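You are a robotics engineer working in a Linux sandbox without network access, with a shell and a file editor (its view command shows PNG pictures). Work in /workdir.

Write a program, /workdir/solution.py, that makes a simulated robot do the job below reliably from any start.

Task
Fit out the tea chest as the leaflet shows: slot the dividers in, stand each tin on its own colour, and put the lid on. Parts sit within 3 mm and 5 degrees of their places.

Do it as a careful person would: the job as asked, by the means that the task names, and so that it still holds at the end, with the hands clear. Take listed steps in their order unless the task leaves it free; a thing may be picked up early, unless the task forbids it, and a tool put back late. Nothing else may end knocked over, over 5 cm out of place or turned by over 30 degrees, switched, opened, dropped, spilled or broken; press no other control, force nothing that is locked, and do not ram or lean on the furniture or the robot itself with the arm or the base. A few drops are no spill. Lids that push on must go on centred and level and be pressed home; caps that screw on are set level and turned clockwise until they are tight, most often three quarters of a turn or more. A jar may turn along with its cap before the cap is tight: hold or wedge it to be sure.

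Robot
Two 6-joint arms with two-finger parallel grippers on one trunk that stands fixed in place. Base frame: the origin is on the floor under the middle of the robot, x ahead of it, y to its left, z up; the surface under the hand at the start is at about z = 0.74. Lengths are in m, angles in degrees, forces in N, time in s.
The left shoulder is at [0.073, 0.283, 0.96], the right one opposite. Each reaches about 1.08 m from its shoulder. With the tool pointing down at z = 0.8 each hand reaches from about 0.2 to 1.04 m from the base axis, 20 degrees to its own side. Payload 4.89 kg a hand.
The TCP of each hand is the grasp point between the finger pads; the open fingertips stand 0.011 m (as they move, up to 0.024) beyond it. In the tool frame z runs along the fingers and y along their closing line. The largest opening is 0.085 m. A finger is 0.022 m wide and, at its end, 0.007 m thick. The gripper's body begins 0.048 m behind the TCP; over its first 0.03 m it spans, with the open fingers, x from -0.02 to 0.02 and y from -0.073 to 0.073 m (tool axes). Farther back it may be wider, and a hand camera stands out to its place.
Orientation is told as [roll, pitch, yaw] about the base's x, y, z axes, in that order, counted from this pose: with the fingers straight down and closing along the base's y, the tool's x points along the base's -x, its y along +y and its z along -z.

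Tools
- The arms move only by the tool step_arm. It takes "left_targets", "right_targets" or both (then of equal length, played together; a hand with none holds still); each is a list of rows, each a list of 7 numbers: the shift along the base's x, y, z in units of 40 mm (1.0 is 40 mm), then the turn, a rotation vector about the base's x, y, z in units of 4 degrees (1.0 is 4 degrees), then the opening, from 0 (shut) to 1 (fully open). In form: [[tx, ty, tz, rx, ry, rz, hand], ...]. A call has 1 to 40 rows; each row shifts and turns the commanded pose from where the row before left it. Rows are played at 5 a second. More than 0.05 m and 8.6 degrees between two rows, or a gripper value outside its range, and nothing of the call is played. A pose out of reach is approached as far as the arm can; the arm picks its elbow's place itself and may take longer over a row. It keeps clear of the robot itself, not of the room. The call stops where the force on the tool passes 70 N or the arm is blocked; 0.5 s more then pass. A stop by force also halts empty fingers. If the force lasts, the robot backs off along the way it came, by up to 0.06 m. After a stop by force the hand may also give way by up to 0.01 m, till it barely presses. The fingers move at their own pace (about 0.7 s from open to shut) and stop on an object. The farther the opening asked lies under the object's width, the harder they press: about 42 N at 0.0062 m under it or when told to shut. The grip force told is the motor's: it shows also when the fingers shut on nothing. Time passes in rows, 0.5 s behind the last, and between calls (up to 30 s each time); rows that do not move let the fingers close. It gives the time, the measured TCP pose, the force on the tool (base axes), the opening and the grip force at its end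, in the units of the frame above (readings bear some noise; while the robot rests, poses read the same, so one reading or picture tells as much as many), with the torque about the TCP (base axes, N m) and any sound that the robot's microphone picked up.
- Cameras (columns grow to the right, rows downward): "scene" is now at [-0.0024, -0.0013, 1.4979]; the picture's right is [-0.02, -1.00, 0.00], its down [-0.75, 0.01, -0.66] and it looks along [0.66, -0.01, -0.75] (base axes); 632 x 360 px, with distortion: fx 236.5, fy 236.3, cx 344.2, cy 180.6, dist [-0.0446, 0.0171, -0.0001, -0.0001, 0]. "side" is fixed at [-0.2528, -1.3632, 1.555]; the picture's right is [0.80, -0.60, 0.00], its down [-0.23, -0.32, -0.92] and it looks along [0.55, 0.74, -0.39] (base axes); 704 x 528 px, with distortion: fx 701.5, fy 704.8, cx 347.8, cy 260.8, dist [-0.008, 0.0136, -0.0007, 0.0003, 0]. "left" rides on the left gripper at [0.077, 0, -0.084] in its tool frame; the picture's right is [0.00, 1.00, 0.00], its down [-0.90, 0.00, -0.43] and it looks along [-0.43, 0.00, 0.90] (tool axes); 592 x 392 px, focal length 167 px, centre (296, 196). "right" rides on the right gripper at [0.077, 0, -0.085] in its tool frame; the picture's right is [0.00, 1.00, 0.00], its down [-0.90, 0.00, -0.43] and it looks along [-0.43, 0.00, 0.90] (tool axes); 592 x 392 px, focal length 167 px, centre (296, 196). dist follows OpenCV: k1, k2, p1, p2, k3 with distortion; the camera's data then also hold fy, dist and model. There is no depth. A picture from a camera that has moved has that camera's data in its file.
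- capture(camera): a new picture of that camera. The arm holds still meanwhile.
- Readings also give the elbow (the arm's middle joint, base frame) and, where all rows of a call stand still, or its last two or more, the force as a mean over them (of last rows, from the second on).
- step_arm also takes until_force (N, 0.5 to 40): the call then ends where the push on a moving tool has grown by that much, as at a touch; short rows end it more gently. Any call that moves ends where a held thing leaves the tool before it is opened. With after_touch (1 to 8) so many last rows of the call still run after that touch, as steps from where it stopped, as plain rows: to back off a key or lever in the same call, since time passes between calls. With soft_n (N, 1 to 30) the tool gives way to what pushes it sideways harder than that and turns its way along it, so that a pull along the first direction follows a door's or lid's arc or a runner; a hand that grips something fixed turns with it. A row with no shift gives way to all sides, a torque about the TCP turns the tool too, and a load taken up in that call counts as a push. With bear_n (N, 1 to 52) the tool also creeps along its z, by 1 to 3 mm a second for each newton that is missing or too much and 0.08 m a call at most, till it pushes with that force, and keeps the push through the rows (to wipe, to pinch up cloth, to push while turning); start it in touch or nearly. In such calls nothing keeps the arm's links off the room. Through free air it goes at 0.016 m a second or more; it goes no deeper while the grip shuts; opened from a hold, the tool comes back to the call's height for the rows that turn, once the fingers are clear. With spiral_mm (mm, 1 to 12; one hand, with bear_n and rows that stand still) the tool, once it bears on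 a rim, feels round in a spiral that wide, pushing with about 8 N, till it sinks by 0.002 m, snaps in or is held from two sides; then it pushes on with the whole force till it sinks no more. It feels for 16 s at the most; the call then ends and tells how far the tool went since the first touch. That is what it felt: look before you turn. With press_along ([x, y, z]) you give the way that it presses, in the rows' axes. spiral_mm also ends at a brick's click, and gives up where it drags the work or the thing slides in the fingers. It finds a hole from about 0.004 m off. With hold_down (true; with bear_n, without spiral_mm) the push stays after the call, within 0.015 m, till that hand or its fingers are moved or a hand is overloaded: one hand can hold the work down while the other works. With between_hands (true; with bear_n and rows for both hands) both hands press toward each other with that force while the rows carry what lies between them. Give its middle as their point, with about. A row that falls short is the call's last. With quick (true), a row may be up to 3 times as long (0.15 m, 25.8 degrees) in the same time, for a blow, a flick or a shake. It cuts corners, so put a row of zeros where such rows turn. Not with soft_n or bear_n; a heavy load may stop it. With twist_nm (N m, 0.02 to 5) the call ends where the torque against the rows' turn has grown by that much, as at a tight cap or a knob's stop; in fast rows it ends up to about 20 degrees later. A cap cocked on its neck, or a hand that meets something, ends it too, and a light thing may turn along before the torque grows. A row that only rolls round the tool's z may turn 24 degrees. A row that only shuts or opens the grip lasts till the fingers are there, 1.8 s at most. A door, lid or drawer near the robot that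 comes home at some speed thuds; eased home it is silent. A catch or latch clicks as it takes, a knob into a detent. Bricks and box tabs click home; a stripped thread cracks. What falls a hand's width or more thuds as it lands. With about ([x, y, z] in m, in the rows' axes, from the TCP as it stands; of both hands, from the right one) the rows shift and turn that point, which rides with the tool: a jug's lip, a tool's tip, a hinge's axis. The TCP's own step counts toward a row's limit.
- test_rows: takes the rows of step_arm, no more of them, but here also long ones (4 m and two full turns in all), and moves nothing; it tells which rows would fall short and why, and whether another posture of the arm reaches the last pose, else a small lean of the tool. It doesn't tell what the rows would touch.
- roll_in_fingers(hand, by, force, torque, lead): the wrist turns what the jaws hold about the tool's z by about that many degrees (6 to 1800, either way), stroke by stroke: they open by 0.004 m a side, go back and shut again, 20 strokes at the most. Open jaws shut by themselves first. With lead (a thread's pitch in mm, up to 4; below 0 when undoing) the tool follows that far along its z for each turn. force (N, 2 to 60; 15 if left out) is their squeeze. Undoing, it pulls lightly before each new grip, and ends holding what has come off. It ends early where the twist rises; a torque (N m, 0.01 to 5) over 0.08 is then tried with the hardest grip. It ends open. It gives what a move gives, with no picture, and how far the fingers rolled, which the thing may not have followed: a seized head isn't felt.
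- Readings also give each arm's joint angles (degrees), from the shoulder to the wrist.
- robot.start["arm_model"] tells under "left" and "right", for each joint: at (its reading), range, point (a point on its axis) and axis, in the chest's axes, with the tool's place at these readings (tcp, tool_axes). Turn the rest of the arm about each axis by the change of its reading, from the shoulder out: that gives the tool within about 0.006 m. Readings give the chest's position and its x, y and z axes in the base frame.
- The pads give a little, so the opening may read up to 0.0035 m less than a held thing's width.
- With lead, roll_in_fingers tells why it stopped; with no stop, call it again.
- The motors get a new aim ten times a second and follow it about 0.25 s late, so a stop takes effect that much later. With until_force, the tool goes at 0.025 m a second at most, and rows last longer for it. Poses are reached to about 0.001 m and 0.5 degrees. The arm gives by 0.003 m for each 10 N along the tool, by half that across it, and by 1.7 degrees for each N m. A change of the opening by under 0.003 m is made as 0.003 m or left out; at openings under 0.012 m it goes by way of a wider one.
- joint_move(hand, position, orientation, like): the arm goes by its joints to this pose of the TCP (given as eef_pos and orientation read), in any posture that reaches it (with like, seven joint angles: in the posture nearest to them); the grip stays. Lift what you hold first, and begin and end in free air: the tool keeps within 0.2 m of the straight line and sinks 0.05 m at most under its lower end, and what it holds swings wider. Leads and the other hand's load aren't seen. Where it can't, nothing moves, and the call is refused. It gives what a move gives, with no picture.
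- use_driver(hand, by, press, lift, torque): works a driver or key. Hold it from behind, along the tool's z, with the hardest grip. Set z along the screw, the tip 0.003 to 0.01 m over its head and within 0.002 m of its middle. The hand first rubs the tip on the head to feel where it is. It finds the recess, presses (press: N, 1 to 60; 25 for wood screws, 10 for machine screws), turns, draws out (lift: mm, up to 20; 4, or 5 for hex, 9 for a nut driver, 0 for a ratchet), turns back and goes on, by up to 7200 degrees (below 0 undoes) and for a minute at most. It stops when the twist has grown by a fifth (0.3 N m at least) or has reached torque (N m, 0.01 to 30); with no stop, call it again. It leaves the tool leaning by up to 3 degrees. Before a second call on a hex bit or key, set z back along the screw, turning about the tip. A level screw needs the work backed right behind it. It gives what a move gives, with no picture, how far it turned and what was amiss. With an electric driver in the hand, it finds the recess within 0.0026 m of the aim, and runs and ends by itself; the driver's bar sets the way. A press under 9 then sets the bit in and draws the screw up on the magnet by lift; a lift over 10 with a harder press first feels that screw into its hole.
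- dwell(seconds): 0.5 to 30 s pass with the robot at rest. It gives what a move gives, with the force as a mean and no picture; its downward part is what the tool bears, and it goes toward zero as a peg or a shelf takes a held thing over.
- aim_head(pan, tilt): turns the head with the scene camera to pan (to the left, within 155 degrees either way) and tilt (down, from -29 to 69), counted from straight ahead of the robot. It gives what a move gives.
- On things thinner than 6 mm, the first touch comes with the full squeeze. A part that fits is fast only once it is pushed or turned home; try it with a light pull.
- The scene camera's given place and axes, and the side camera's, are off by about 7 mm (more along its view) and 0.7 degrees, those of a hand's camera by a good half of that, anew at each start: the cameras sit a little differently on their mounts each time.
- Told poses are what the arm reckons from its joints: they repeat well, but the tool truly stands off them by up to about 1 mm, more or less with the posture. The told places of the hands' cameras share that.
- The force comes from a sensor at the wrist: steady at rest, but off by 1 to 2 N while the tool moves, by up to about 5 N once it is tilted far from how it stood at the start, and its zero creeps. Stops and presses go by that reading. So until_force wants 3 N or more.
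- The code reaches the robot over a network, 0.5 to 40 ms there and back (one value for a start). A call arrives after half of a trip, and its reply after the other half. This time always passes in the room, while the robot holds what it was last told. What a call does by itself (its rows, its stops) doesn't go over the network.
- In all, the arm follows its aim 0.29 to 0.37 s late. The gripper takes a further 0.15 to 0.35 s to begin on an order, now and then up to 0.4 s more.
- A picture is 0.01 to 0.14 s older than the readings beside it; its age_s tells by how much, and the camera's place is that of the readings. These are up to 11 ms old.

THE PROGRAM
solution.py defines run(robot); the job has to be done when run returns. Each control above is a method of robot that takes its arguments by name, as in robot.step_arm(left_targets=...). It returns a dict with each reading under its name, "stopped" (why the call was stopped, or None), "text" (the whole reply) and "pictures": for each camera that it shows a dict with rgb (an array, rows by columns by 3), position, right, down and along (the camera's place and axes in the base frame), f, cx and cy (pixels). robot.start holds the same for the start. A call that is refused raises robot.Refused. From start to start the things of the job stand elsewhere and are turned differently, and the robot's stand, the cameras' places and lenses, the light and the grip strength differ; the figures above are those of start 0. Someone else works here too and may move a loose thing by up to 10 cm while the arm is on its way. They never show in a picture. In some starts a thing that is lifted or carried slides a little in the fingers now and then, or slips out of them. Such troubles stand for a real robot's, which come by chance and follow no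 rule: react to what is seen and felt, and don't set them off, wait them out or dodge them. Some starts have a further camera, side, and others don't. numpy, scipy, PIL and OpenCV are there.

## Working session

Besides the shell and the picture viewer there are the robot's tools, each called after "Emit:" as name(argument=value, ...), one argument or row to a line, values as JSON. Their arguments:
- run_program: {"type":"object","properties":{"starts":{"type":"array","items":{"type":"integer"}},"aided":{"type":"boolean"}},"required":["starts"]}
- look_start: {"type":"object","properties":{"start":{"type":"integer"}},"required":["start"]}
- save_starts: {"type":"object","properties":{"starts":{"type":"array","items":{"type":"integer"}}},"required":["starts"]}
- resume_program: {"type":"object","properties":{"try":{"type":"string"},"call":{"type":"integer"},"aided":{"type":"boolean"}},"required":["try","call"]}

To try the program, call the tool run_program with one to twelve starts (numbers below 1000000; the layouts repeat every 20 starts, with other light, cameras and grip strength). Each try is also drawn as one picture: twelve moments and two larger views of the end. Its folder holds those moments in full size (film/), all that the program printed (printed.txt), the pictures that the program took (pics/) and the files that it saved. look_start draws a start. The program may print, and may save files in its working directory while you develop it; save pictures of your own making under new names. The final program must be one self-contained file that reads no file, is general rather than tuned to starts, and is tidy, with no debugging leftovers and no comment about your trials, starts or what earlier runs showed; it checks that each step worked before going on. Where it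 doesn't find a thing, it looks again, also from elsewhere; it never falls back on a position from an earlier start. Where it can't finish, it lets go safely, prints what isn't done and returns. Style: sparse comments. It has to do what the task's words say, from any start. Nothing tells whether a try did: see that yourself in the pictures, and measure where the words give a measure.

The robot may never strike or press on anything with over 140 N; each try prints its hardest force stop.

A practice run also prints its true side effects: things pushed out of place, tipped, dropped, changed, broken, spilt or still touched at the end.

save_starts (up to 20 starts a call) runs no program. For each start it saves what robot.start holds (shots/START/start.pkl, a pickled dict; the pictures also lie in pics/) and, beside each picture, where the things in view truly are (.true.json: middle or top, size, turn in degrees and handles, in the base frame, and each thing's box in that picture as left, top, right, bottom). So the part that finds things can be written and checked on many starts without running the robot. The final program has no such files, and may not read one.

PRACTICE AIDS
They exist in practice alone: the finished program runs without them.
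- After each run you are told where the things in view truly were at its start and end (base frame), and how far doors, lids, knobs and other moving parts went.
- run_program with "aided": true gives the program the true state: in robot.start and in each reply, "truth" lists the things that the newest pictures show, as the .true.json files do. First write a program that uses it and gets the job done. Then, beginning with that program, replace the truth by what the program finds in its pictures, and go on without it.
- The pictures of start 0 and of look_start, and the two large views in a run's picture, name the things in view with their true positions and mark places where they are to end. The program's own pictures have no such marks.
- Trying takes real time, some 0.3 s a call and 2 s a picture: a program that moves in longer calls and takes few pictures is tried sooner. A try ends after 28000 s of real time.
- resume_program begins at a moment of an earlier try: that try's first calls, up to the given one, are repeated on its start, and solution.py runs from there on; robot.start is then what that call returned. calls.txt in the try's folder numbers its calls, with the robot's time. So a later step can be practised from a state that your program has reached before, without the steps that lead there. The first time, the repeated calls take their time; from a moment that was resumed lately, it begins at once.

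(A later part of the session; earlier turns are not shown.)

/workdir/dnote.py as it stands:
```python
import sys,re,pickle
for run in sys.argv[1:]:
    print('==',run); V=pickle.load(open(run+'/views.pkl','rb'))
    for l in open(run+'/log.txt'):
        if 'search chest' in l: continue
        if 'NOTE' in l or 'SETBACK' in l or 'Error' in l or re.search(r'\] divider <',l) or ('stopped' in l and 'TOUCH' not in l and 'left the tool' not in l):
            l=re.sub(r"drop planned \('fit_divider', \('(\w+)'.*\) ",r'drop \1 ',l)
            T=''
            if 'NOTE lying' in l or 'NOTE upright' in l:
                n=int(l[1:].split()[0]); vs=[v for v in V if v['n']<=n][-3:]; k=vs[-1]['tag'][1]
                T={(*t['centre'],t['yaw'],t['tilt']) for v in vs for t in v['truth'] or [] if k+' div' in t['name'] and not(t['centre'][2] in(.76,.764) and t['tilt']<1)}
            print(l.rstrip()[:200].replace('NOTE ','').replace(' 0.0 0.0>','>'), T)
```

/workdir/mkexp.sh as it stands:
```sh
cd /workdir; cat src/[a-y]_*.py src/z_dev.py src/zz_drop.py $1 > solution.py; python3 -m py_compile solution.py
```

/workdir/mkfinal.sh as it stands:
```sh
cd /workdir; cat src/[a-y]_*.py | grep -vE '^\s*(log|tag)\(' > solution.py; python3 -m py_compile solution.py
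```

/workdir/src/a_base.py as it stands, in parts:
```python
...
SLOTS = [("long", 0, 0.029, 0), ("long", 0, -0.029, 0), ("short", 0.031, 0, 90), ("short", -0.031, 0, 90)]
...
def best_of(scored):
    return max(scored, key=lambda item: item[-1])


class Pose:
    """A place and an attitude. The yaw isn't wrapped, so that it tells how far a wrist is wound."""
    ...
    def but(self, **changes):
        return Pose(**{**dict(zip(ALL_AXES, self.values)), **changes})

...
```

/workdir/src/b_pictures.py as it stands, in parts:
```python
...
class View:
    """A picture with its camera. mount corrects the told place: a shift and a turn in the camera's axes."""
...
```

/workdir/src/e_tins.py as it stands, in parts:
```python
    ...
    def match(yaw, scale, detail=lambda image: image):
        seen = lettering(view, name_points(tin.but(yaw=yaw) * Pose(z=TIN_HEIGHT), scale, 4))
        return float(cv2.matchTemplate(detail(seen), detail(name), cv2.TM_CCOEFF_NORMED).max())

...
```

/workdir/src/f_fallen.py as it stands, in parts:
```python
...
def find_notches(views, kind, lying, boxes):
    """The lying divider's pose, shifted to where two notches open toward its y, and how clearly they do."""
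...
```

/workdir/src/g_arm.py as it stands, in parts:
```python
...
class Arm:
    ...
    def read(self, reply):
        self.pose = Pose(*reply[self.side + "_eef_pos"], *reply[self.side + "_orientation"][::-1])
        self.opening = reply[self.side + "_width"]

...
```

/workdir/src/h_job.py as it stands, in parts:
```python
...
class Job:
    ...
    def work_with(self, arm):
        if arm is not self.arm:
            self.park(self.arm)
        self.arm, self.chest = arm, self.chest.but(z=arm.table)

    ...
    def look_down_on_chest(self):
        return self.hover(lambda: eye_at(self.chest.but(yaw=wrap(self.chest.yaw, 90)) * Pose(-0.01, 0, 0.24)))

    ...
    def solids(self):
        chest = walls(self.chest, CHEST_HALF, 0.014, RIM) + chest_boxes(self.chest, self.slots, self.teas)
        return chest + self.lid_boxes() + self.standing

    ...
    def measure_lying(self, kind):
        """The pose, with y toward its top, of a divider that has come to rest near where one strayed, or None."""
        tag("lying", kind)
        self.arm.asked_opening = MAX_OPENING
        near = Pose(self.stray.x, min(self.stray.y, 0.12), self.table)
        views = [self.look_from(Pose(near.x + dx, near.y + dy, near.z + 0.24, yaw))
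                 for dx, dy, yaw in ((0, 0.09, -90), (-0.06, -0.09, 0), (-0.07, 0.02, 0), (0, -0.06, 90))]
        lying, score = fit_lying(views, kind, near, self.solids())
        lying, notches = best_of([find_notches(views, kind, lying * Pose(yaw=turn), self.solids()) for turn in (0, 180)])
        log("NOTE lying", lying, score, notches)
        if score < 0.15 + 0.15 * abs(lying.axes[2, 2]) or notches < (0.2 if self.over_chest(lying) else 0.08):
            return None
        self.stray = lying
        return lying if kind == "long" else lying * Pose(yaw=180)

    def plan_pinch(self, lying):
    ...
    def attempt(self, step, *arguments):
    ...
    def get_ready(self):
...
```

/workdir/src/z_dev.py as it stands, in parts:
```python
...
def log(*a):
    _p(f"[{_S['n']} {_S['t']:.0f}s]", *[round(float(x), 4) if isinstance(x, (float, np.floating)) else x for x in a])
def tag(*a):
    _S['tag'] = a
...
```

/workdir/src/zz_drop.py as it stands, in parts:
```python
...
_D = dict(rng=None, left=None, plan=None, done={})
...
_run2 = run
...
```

```bash
cd /workdir && grep -vE "TRUTH" runs/037_start19/log.txt | awk '/^\[246 /{f=1} /^\[263 /{f=0} /^\[336 /{f=1} /^\[(371) /{f=1} /^\[38[0-9] /{f=0} f' | cut -c1-250 | grep -vE "^   (25[4-9]|26[0-9]|34[3-9]|35[01]|359|36[0-9]|370) "
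```

```text
[246 558s] NOTE lying <572.5 -197.1 756.6 | 0.4 -0.3 -0.2> 0.9902 1.1519
[246 558s] NOTE pinch <520.4 -197.4 777.6 | 0.4 -0.3 -0.2>
   247 r 16r [0.52, -0.1978, 0.8219] [-0.3, -0.2, 0.5] w 0.0401 0.2 F [0.7, 0.2, -0.2] [-0.01, 0.09, 0.0] ERR -0.2 -0.6 -0.7 0.1 0.1 -0.1
   248 r 3r [0.52, -0.1978, 0.822] [-0.3, -0.2, 0.5] w 0.0401 0.1 F [0.4, 0.1, -0.1] [0.0, 0.05, -0.01] ERR -0.2 -0.6 -0.6 0.1 0.1 -0.1
   249 r 17r [0.52, -0.1979, 0.7767] [-0.3, -0.2, 0.5] w 0.0401 0.0 F [0.7, 0.0, 0.2] [0.01, 0.05, 0.0] stopped in row 17 (right hand): TOUCH ERR -0.4 -0.5 0.0 0.1 0.1 -0.1
[249 573s] NOTE pinch touch -0.0009
   250 r 1r [0.52, -0.1978, 0.7767] [-0.3, -0.2, 0.5] w 0.0401 0.0 F [0.4, 0.0, 0.3] [0.0, 0.05, 0.01] ERR -0.4 -0.4 -0.3 0.1 0.1 -0.1
   251 r 3r [0.5202, -0.1976, 0.7777] [-0.1, -0.2, 0.5] w 0.032 41.6 F [-0.2, 1.5, 2.0] [0.11, 0.06, -0.01] ERR -0.2 -0.2 0.7 0.1 0.1 0.1
        HELD ('short divider', <51.7 0.2 -21.9 | -0.5 0.2 0.1>, 'tilt', 90)
   252 r 3r [0.5196, -0.198, 0.7969] [-0.3, -0.2, 0.5] w 0.032 41.8 F [0.9, 0.2, -0.9] [-0.03, 0.15, -0.02] ERR -0.8 -0.6 -0.1 0.1 0.1 -0.1
        HELD ('short divider', <51.3 0.7 -22.1 | -0.5 0.2 0.3>, 'tilt', 90)
   253 r 31r [0.5141, -0.1837, 0.8706] [-5.2, -0.2, 18.0] w 0.0 33.8 F [0.0, 0.1, -0.6] [-0.01, -0.02, -0.01] stopped in row 8 (right hand): the held thing left the tool; the commanded pose is now the measured one
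[253 579s] SETBACK a part slipped out of the right hand
[336 751s] NOTE lying <567.6 -200.1 756.6 | 179.3 0.1 -0.2> 1.0133 1.1569
[336 751s] NOTE pinch <515.6 -199.5 777.7 | -0.7 -0.1 0.2>
   337 r 17r [0.5154, -0.1999, 0.8227] [0.2, -0.3, -0.7] w 0.0405 0.2 F [0.3, -0.2, 0.2] [0.05, 0.05, 0.0] ERR -0.1 -0.2 -0.0 -0.0 -0.2 0.0
   338 r 17r [0.5155, -0.1995, 0.7764] [0.2, -0.3, -0.7] w 0.0405 0.0 F [1.1, 0.3, 0.1] [-0.06, 0.12, 0.02] stopped in row 17 (right hand): TOUCH ERR -0.1 0.0 -0.0 -0.0 -0.2 0.0
[338 764s] NOTE pinch touch -0.0013
   339 r 1r [0.5155, -0.1995, 0.7765] [0.2, -0.3, -0.7] w 0.0405 0.3 F [0.7, 0.3, 0.0] [-0.05, 0.11, 0.01] ERR -0.1 0.0 -0.2 -0.0 -0.2 0.0
   340 r 3r [0.5155, -0.1996, 0.7777] [0.2, -0.3, -0.7] w 0.032 41.6 F [0.2, -1.0, 2.6] [0.06, 0.07, 0.01] ERR -0.1 -0.1 1.0 -0.0 -0.2 0.0
        HELD ('short divider', <52.4 0.2 -22.0 | -0.3 0.3 -0.2>, 'tilt', 90)
   341 r 3r [0.515, -0.1996, 0.7965] [0.2, -0.2, -0.7] w 0.032 42.0 F [0.8, -0.1, -1.8] [0.03, 0.11, -0.01] ERR -0.6 -0.1 -0.2 -0.0 -0.1 0.0
        HELD ('short divider', <51.9 0.2 -21.7 | -0.3 0.2 -0.2>, 'tilt', 90)
   342 r 22r [0.4349, -0.1125, 0.8713] [24.5, -0.3, -11.2] w 0.0 28.0 F [2.0, -0.4, -0.8] [0.13, 0.27, 0.18] stopped in row 13 (right hand): the held thing left the tool; the commanded pose is now the measured one
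[342 771s] SETBACK a part slipped out of the right hand
[352 786s] NOTE lying <500.7 -140.0 742.2 | 179.5 -0.1 1.1> 0.8281 0.3763
[352 786s] NOTE pinch <436.7 -139.1 763.7 | -0.5 0.1 -1.1>
   353 r 18r [0.4364, -0.1376, 0.8084] [-1.2, 0.1, -0.4] w 0.0401 0.1 F [1.4, 0.3, -0.2] [-0.05, 0.2, 0.0] ERR -0.5 0.6 -0.3 0.1 -0.0 -0.1
   354 r 17r [0.4363, -0.1394, 0.7631] [-1.1, 0.1, -0.5] w 0.0401 0.0 F [1.0, -0.5, 0.7] [-0.02, 0.09, -0.01] stopped in row 17 (right hand): TOUCH ERR -0.4 -0.3 -0.1 -0.0 -0.0 -0.0
[354 801s] NOTE pinch touch -0.0006
   355 r 1r [0.4363, -0.1393, 0.7631] [-1.1, 0.1, -0.4] w 0.0401 0.0 F [0.8, 0.1, 0.0] [-0.06, 0.12, -0.01] ERR -0.4 -0.2 -0.3 0.1 -0.0 -0.0
   356 r 3r [0.4363, -0.1393, 0.7641] [-1.1, 0.1, -0.4] w 0.032 41.5 F [0.6, 0.8, 2.1] [0.07, 0.07, 0.02] ERR -0.4 -0.2 0.7 0.1 -0.0 -0.0
        HELD ('short divider', <63.7 0.2 -22.0 | -0.6 -0.1 1.1>, 'tilt', 90)
   357 r 3r [0.4358, -0.1394, 0.7832] [-1.1, 0.2, -0.4] w 0.032 41.7 F [0.7, 0.3, -0.8] [-0.04, 0.1, -0.03] ERR -0.9 -0.3 -0.2 0.1 0.1 -0.0
        HELD ('short divider', <63.3 0.3 -22.0 | -0.6 -0.2 1.1>, 'tilt', 90)
   358 r 18r [0.4357, -0.1395, 0.8559] [-1.1, 0.1, -0.4] w 0.0 33.5 F [0.4, 0.0, -0.7] [0.01, 0.06, -0.03] stopped in row 6 (right hand): the held thing left the tool; the commanded pose is now the measured one
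[358 806s] SETBACK a part slipped out of the right hand
[371 826s] NOTE lying <487.6 -134.3 742.4 | 187.6 -0.3 0.4> 0.753 0.3219
[371 826s] NOTE pinch <436.2 -141.0 764.0 | 7.6 0.3 -0.4>
   372 r 16r [0.4363, -0.1407, 0.8083] [-0.3, 0.2, 7.7] w 0.0394 0.1 F [0.6, 0.1, -0.3] [-0.01, 0.08, 0.0] ERR -0.1 -0.1 -0.7 0.1 -0.1 0.1
   373 r 17r [0.4366, -0.1406, 0.7626] [-0.2, 0.2, 7.7] w 0.0394 0.1 F [0.8, -0.7, -0.1] [0.03, 0.06, 0.0] stopped in row 17 (right hand): TOUCH ERR 0.4 0.4 -0.1 0.1 -0.1 0.2
[373 839s] NOTE pinch touch -0.0014
   374 r 1r [0.4365, -0.1405, 0.7626] [-0.3, 0.2, 7.7] w 0.0394 0.0 F [1.1, -0.7, -0.5] [0.06, 0.12, 0.0] ERR 0.3 0.5 -0.3 0.1 -0.1 0.1
   375 r 3r [0.4363, -0.1403, 0.7634] [-0.1, 0.2, 7.7] w 0.032 41.7 F [0.2, 0.9, 1.7] [0.14, 0.06, -0.01] ERR 0.1 0.7 0.5 0.1 -0.1 0.3
        HELD ('short divider', <51.2 -0.5 -21.2 | -0.7 -0.2 0.1>, 'tilt', 90)
   376 r 3r [0.4359, -0.1413, 0.7829] [-0.3, 0.2, 7.7] w 0.032 41.5 F [1.3, 0.1, -1.3] [-0.03, 0.2, -0.02] ERR -0.3 -0.3 -0.0 0.1 -0.1 0.1
        HELD ('short divider', <50.6 -0.4 -20.7 | -0.7 -0.2 0.3>, 'tilt', 90)
   377 r 17r [0.3658, -0.0391, 0.8652] [45.1, 0.2, -20.0] w 0.032 42.2 F [4.5, 0.0, -1.8] [0.18, 0.42, 0.54] ERR -0.3 -0.7 -0.1 0.0 0.2 0.1
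        HELD ('short divider', <50.4 -0.5 -25.0 | 1.6 1.3 -45.1>, 'tilt', 45)
   378 l 13r [0.4392, 0.0108, 0.907] [-45.2, 0.2, -20.2] w 0.0299 0.0 F [-1.2, 0.8, -0.9] [-0.18, -0.03, 0.16] ERR -0.1 0.0 -0.2 -0.2 0.2 -0.2
   379 l 15r [0.4252, -0.0295, 0.865] [-45.2, 0.2, -20.2] w 0.0299 0.1 F [-1.1, 0.8, -0.8] [-0.17, -0.04, 0.15] ERR 0.4 -0.4 0.3 -0.2 0.2 -0.2
   380 l 3r [0.4254, -0.0292, 0.8646] [-45.1, 0.3, -20.0] w 0.0041 38.2 F [0.2, 2.4, -0.6] [-0.03, 0.0, 0.22] ERR 0.6 -0.1 -0.1 0.0 0.3 -0.1
        HELD ('short divider', <-1.6 0.3 -20.4 | -0.2 -0.2 45.1>, 'tilt', 45)
   381 r 3r [0.3661, -0.0387, 0.8651] [45.0, 0.2, -20.0] w 0.0496 0.2 F [3.9, 0.3, -2.0] [0.18, 0.33, 0.47] ERR 0.0 -0.0 -0.2 0.0 0.2 0.0
   382 r 4r [0.3513, -0.0782, 0.9073] [45.0, 0.2, -20.0] w 0.0496 0.1 F [4.6, -0.2, -2.0] [0.24, 0.42, 0.53] ERR -0.3 0.1 -0.5 0.0 0.2 -0.0
   383 r 12r [0.4696, -0.3303, 1.011] [0.0, 0.1, 0.0] w 0.0853 0.1 F [0.2, 0.5, -0.6] [-0.07, 0.04, -0.01] ERR -0.4 -0.3 0.4 0.0 0.1 0.0
   384 l 13r [0.5724, -0.0977, 0.8369] [-0.3, 0.3, 3.0] w 0.0041 38.3 F [-0.3, 0.1, 0.3] [-0.04, -0.02, 0.01] ERR 0.7 -0.2 0.9 0.0 0.3 -0.3
        HELD ('short divider', <-1.3 -0.1 -20.9 | -0.0 -0.3 0.3>, 'tilt', 0)
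   385 l 3r [0.5722, -0.0979, 0.8359] [-0.3, 0.3, 3.0] w 0.0041 38.1 F [-0.6, 0.1, 0.3] [-0.04, -0.07, 0.0] ERR 0.5 -0.4 -0.1 0.0 0.3 -0.3
        HELD ('short divider', <-1.1 0.1 -20.9 | -0.0 -0.3 0.3>, 'tilt', 0)
```

```bash
cd /workdir && cat > t52.py <<'E'
import glob,re
for f in sorted(glob.glob('runs/0[23]*/log.txt')):
    L=open(f).read().split('\n')
    for i,l in enumerate(L):
        m=re.search(r'NOTE pinch <(.*)>',l)
        if not m: continue
        held=None;res='?';touch=None
        for k in L[i+1:i+40]:
            if 'NOTE drag' in k or 'NOTE lying' in k: res='drag';break
            t=re.search(r'pinch touch (\S+)',k)
            if t: touch=t[1]
            h=re.search(r"HELD \('(\w+) divider', <(.*)>",k)
            if h and not held: held=(h[1],h[2])
            if 'SETBACK' in k: res=k.split('SETBACK')[1];break
            if re.match(r'   \d+ l .* w 0.004',k): res='ok';break
        if res!='drag': print(f[5:-8],m[1].split()[2],m[1].split('|')[1],touch,held,res)
E
python3 t52.py
```

```text
025_start14 762.5  4.6 -0.5 0.5 0.0001 ('long', '-51.2 0.3 -21.3 | -0.5 0.7 -0.3')  a part slipped out of the right hand
025_start8 784.1  31.5 16.5 12.1 None ('long', '-52.6 -0.3 -14.2 | 3.9 -15.9 -12.9') ok
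026_start3 762.3  -3.9 -0.3 -0.5 0.0004 ('long', '51.8 0.1 -22.2 | -0.1 0.3 0.1') ok
026_start3 785.4  49.6 -14.8 10.5 -0.0029 ('long', '51.6 0.8 -17.9 | -2.2 14.7 -10.8') ok
026_start5 762.8  -2.9 -0.1 1.2 -0.0 ('long', '-52.3 0.7 -21.7 | -0.4 0.1 -1.0') ok
026_start5 763.2  -5.5 -0.2 0.7 -0.0004 None ok
026_start5 777.4  -2.5 0.1 0.1 -0.001 ('short', '51.9 0.8 -21.4 | 0.7 -0.1 -0.2') ok
026_start8 781.2  29.6 17.1 11.0 -0.0045 ('long', '-64.6 0.1 -16.0 | 3.4 -16.6 -11.5') ok
026_start8 777.9  -5.8 -0.2 -0.2 -0.0014 None ok
027_start1 763.0  -5.4 -0.1 1.2 -0.0002 None ok
027_start1 778.0  -19.9 0.2 0.7 -0.0018 None  a part slipped out of the right hand
027_start1 778.1  -9.9 0.1 -0.0 None ('short', '-52.0 -0.5 -18.0 | -0.3 -0.2 0.1') ok
027_start11 776.7  23.6 4.4 -6.7 -0.0029 None ok
027_start11 761.1  81.9 -0.6 -1.2 0.002 None ok
027_start11 762.6  -3.8 -0.1 0.0 -0.0002 None ok
027_start16 783.2  -34.6 13.1 16.8 -0.0008 ('long', '-58.0 -0.0 -21.4 | 4.4 -12.4 -17.7') ok
027_start18 761.6  13.8 -0.2 0.4 0.0011 None  a part slipped out of the right hand
027_start18 762.2  5.6 0.2 0.2 0.0004 ('long', '51.9 0.1 -20.9 | 0.1 -0.4 -0.1') ok
027_start18 781.6  2.3 5.4 -0.1 None None ok
027_start7 776.8  -4.8 0.3 -3.4 -0.0021 ('long', '-53.0 -0.0 -19.9 | -0.1 -0.1 3.2') ok
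027_start7 782.2  16.4 5.7 -15.8 -0.0005 None ok
031_start15 778.1  80.5 11.7 -2.6 None ('long', '-51.9 -0.8 -15.6 | 0.0 -11.8 2.6') ok
031_start6 762.4  -83.6 0.1 4.4 0.0016 ('long', '51.2 0.5 -22.5 | -0.3 -0.0 -4.4')  a part slipped out of the right hand
031_start6 781.4  52.2 -13.3 -12.8 None ('long', '54.0 0.9 -15.2 | 2.9 13.1 12.8') ?
031_start6 805.0  5.8 1.6 1.7 None ('short', '52.0 0.9 -16.4 | 0.2 -1.6 -1.7') ok
031_start9 778.1  78.5 11.9 -1.4 None ('long', '-52.3 0.8 -15.3 | -0.8 -11.9 1.6') ok
033_start12 781.9  -89.7 -10.5 -2.2 None ('long', '52.0 -0.5 -17.9 | 179.8 -10.6 -2.1') ok
033_start9 812.9  -8.0 -3.0 -2.2 None ('short', '-51.6 -11.0 -23.2 | 0.0 2.8 2.3')  the fingers missed the lying divider
033_start9 812.4  -9.5 -2.9 -0.4 None ('short', '-51.4 -1.4 -22.6 | 1.5 2.9 0.3')  the fingers missed the lying divider
033_start9 812.2  -10.0 -2.6 1.7 None ('short', '-52.3 9.2 -23.1 | 5.7 2.7 -1.3')  the fingers missed the lying divider
035_start12 805.3  -2.9 1.7 -0.4 None ('short', '52.0 -0.6 -16.7 | -0.3 -1.7 0.5') ok
035_start14 778.4  -83.6 10.7 1.6 None ('long', '-52.2 0.1 -15.2 | -0.0 -10.6 -1.5') ok
035_start14 804.9  7.5 1.9 -0.7 None ('short', '52.8 0.6 -15.9 | -0.1 -1.7 0.5') ok
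035_start3 804.1  -77.0 11.3 -23.3 None ('long', '53.9 0.9 -16.6 | 175.5 10.5 -23.7') ok
035_start3 805.9  -0.3 -0.3 -1.8 None ('short', '52.0 0.2 -19.8 | -0.5 0.6 1.8') ok
036_start1 767.1  -3.2 2.6 -15.5 0.0017 None ok
036_start1 777.7  -8.2 0.1 0.5 None ('short', '-51.0 -0.3 -17.1 | -1.0 -0.4 -0.6') ok
036_start11 762.5  -2.5 0.0 2.3 0.0012 ('long', '52.4 0.6 -22.3 | 0.3 0.0 -2.6') ok
036_start11 777.1  21.0 4.4 -7.0 -0.0031 None ok
036_start11 776.9  -14.7 -0.1 1.3 None ('short', '-52.0 0.4 -17.0 | -0.6 0.1 -1.3') ok
036_start13 762.0  -11.6 -0.2 1.0 0.001 ('long', '51.1 -0.3 -22.2 | -0.2 0.3 -0.7') ok
036_start5 761.9  -3.2 -0.6 0.1 0.0005 None  a part slipped out of the right hand
036_start5 762.3  8.5 -0.4 -0.2 0.0004 ('long', '60.9 -0.3 -21.9 | -0.4 0.5 -0.0') ok
036_start5 777.3  4.8 0.1 0.5 -0.0008 ('short', '51.4 0.9 -21.6 | 0.2 0.2 -0.3') ok
036_start5 777.2  -2.8 0.4 -0.1 -0.0008 ('short', '-64.9 0.6 -21.7 | -0.4 -0.3 -0.1') ok
036_start8 784.6  31.3 17.7 10.2 None ('long', '-52.6 0.1 -13.5 | 4.0 -17.3 -10.9') ok
036_start8 762.9  0.5 0.3 -1.1 0.0002 ('long', '50.3 0.1 -21.6 | -0.6 -0.2 1.0') ok
036_start8 777.4  -15.3 0.3 2.0 None ('short', '52.0 -0.5 -17.5 | 0.1 -0.3 -2.0') ok
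037_start17 766.6  15.0 4.6 -11.8 0.0008 ('long', '-57.7 -1.0 -21.1 | -0.9 -4.7 12.0') ok
037_start17 763.4  -5.0 0.4 -0.4 -0.0011 ('short', '52.9 -0.3 -21.0 | -0.3 -0.3 0.4') ok
037_start19 762.3  -1.5 -0.3 1.8 0.0011 ('long', '50.9 -0.3 -22.6 | -0.8 0.4 -1.5') ok
037_start19 762.6  -1.2 -0.2 1.1 0.0 ('long', '51.3 -0.1 -22.0 | 0.3 0.1 -0.8') ok
037_start19 777.6  0.4 -0.3 -0.2 -0.0009 ('short', '51.7 0.2 -21.9 | -0.5 0.2 0.1')  a part slipped out of the right hand
037_start19 763.5  -2.6 0.1 -0.3 -0.0006 ('short', '50.7 -0.2 -21.6 | -0.4 0.0 0.0') ok
037_start19 777.7  -0.7 -0.1 0.2 -0.0013 ('short', '52.4 0.2 -22.0 | -0.3 0.3 -0.2')  a part slipped out of the right hand
037_start19 763.7  -0.5 0.1 -1.1 -0.0006 ('short', '63.7 0.2 -22.0 | -0.6 -0.1 1.1')  a part slipped out of the right hand
037_start19 764.0  7.6 0.3 -0.4 -0.0014 ('short', '51.2 -0.5 -21.2 | -0.7 -0.2 0.1') ok
037_start2 762.2  -4.1 0.1 1.2 0.0006 ('long', '-0.9 0.4 -19.2 | 0.3 -0.8 45.1') ?
037_start2 777.4  14.8 0.3 -2.0 -0.0004 ('short', '52.2 -0.2 -21.9 | -0.0 -0.1 1.9') ?
037_start4 761.9  7.3 0.1 0.5 0.0006 ('long', '52.4 0.8 -21.3 | 0.5 0.0 -0.3') ?
037_start4 805.2  -36.7 0.3 1.4 -0.0006 ('long', '51.9 -0.4 -20.3 | -0.3 -0.3 -1.7') ?
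037_start4 762.7  7.1 0.2 -0.8 -0.0002 ('short', '51.9 -0.5 -21.5 | -0.3 0.1 0.4') ?
```

```bash
cd /workdir && python3 - <<'E'
p='src/h_job.py'; s=open(p).read()
def rep(old,new):
    global s
    assert s.count(old)==1,(s.count(old),old)
    s=s.replace(old,new)
rep('''        self.stray = lying
        return lying if kind == "long" else lying * Pose(yaw=180)
''','''        self.stray = lying.but(roll=0) if abs(lying.roll) < 4.5 else lying
        return self.stray if kind == "long" else self.stray * Pose(yaw=180)
''')
rep('''        lying, notches = best_of([find_notches(views, kind, lying * Pose(yaw=turn), self.solids()) for turn in (0, 180)])
''','''        lying, notches = best_of([find_notches(views, kind, lying * Pose(yaw=yaw), self.solids()) for yaw in (0, 180)])
''')
open(p,'w').write(s)
E
cat > exp_lean.py <<'E'
SEED = 0
_D['plan'] = lambda key: False
def _exp(self):
    self.get_ready()
    for slot in SLOTS[:2]:
        self.attempt(self.fit_divider, slot)
        log('NOTE fitted', slot)
    self.work_with(self.right); tag('x'); self.look_down_on_chest()
Job.run = _exp
def _hv(self):
    self.robot.aim_head(pan=0, tilt=50)
    yield View(self.robot.capture(camera="scene")["pictures"]["scene"])
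Job.head_views = _hv
def run(robot):
    _D['rng'] = np.random.default_rng(0)
    _run2(robot)
E
sh mkexp.sh exp_lean.py; sed -n 50,56p runs/036_start2/calls.txt | cut -c1-150
```

```text
50 104.1 s step_arm
51 106.0 s step_arm
52 107.7 s step_arm
53 109.0 s step_arm
54 112.4 s step_arm
55 113.7 s step_arm
56 113.7 s capture
```

Emit:
resume_program(
  try="runs/036_start2",
  call=53,
  aided=true,
)

```text
start 2: the program ran to its end; ended at 402 s after 131 calls; force stops 0; side effects: none; picture: runs/038_start2/film.png
truly, at the start (base frame, m): tea chest middle [0.643, 0.003, 0.761], turned 172.0 degrees; long divider middle [0.679, -0.172, 0.76], turned -4.0 degrees; short divider middle [0.675, -0.228, 0.76], turned -4.0 degrees; long divider middle [0.677, -0.2, 0.76], turned -4.0 degrees; short divider middle [0.673, -0.256, 0.76], turned -4.0 degrees; rooibos tin middle [0.696, 0.206, 0.772], turned -106.0 degrees; ginger tin middle [0.641, 0.372, 0.772], turned -123.0 degrees; camomile tin middle [0.784, 0.272, 0.772], turned -72.0 degrees; mint tin middle [0.619, 0.217, 0.772], turned -89.0 degrees; sencha tin middle [0.794, 0.186, 0.772], turned -88.0 degrees; assam tin middle [0.718, 0.36, 0.772], turned -72.0 degrees; berry tin middle [0.55, 0.264, 0.768], turned 169.0 degrees; rose tin middle [0.796, 0.349, 0.772], turned -89.0 degrees; oolong tin middle [0.682, 0.281, 0.772], turned 157.0 degrees; glazed lid middle [0.665, -0.377, 0.776], turned -94.0 degrees; black tray middle [0.669, -0.317, 0.747], turned -94.0 degrees
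truly, at the end (base frame, m): tea chest middle [0.72, 0.032, 0.761], turned 173.0 degrees; long divider middle [0.724, 0.06, 0.764], turned -7.0 degrees; short divider middle [0.675, -0.228, 0.76], turned -4.0 degrees; long divider middle [0.716, 0.003, 0.764], turned -7.0 degrees; short divider middle [0.673, -0.256, 0.76], turned -4.0 degrees; rooibos tin middle [0.696, 0.206, 0.772], turned -106.0 degrees; ginger tin middle [0.641, 0.372, 0.772], turned -123.0 degrees; camomile tin middle [0.784, 0.272, 0.772], turned -72.0 degrees; mint tin middle [0.619, 0.217, 0.772], turned -89.0 degrees; sencha tin middle [0.794, 0.186, 0.772], turned -88.0 degrees; assam tin middle [0.718, 0.36, 0.772], turned -72.0 degrees; berry tin middle [0.55, 0.264, 0.768], turned 169.0 degrees; rose tin middle [0.796, 0.349, 0.772], turned -89.0 degrees; oolong tin middle [0.682, 0.281, 0.772], turned 157.0 degrees; glazed lid middle [0.665, -0.377, 0.776], turned -94.0 degrees; leaflet middle [0.978, -0.04, 0.873], turned -88.0 degrees
Setback: a part slipped out of the right hand.
Setback: the fingers missed the long divider.
END calls 131 cpu 75
```

```bash
cd /workdir && python3 dnote.py runs/038_start2 | cut -c1-170 | head -40; grep -A14 "leaning" runs/038_start2/log.txt | cut -c1-220
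```

```text
== runs/038_start2
[34 183s] divider <677.4 -200.4 744.3 | -4.2> 0.9688 0.1891 
[45 201s] SETBACK a part slipped out of the right hand 
[54 211s] upright <706.6 3.4 765.3 | -7.7 11.5 -0.0> 0.8977 <705.1 3.6 765.7 | -7.7 11.5 -0.0> 0.4311 {(0.708, 0.003, 0.782, -7.0, 11), (0.683, -0.161, 0.757, -4.0, 44)}
[73 252s] fitted ('long', 0, 0.029, 0) 
[83 302s] divider <684.0 -169.1 744.3 | -4.3> 0.619 0.0279 
[87 310s] SETBACK the fingers missed the long divider 
[99 328s] lying <683.7 -160.5 755.5 | 175.8 1.2 32.6> 0.6682 0.2487 {(0.684, -0.161, 0.757, -4.0, 44)}
[99 328s] pinch None 
[99 328s] drag <683.7 -160.5 755.5 | -4.2> <685.1 -142.6 755.5 | 175.8 1.2 32.6> 
[112 358s] lying <684.1 -159.3 757.4 | 175.5 1.6 35.8> 0.7986 0.3474 {(0.684, -0.161, 0.757, -4.0, 44)}
[112 358s] pinch None 
[112 358s] leaning <683.0 -169.5 767.8 | -4.5 -1.6 21.7> 
[129 399s] fitted ('long', 0, -0.029, 0) 
[112 358s] NOTE leaning <683.0 -169.5 767.8 | -4.5 -1.6 21.7>
   113 r 15r [0.682, -0.1736, 0.814] [21.7, -1.6, -4.4] w 0.0203 0.0 F [-0.2, -0.7, 1.2] [0.05, -0.03, -0.01] ERR -0.3 0.6 0.1 0.1 0.0 0.0
   114 r 10r [0.6816, -0.1735, 0.7798] [21.7, -1.6, -4.3] w 0.0203 0.1 F [0.1, -1.3, 1.3] [0.11, 0.0, 0.02] ERR -0.7 0.7 -0.1 0.2 0.0 0.0
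   115 r 3r [0.6821, -0.1716, 0.7837] [22.4, -1.7, -4.4] w 0.0046 18.4 F [-1.6, 4.8, 9.3] [0.42, -0.08, -0.09] ERR -0.2 2.6 3.8 0.1 -0.1 0.7
      TRUTH long divider ([0.684, -0.161, 0.759], -4.0, 24)
        HELD ('long divider', <0.3 0.5 -26.9 | -0.3 1.7 -22.4>, 'tilt', 24)
   116 r 3r [0.6817, -0.1734, 0.7997] [21.7, 0.0, -4.4] w 0.0038 18.1 F [-0.2, -0.9, 0.3] [0.11, -0.02, -0.01] ERR -0.6 0.8 -0.2 0.1 0.0 0.0
      TRUTH long divider ([0.683, -0.163, 0.775], -4.0, 22)
        HELD ('long divider', <0.5 0.6 -26.8 | 0.4 0.1 -21.7>, 'tilt', 22)
   117 r 13r [0.7074, -0.057, 0.8394] [0.1, -0.3, -7.4] w 0.0038 18.6 F [0.4, -0.6, -0.3] [0.09, 0.04, -0.03] ERR -0.7 0.3 0.6 0.2 -0.3 0.1
      TRUTH long divider ([0.708, -0.057, 0.813], -7.0, 1)
        HELD ('long divider', <0.5 0.0 -26.4 | 0.4 0.3 -0.1>, 'tilt', 1)
   118 r 3r [0.7075, -0.0571, 0.8387] [0.0, 0.2, -7.4] w 0.0038 18.2 F [0.3, -0.8, 0.1] [0.1, 0.03, -0.03] ERR -0.6 0.2 -0.1 0.2 0.2 0.0
        HELD ('long divider', <0.6 0.2 -26.7 | 0.4 -0.2 -0.0>, 'tilt', 2)
[119 378s] chest <720.6 30.9 740.3 | 172.4 0.0 0.0> 0.9013
```

```bash
cd /workdir && sh mkfinal.sh && python3 lint.py; wc -l solution.py; grep -nE "\b(log|tag)\(" solution.py; cp -r src old/src_039; cp solution.py old/final_039.py
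```

```text
lines 1800 longest 120 over 120: 0 comment lines 26 docstrings 81 log/tag []
1800 solution.py
233:    logs = np.log(np.asarray(rgb, np.float32) + 8)
544:    dy, dx = np.gradient(np.log(cv2.GaussianBlur(rgb, (0, 0), 1) + 20), axis=(0, 1))
580:    grey = np.log(view.sample(view.project(points)).mean(-1) + 20)
```

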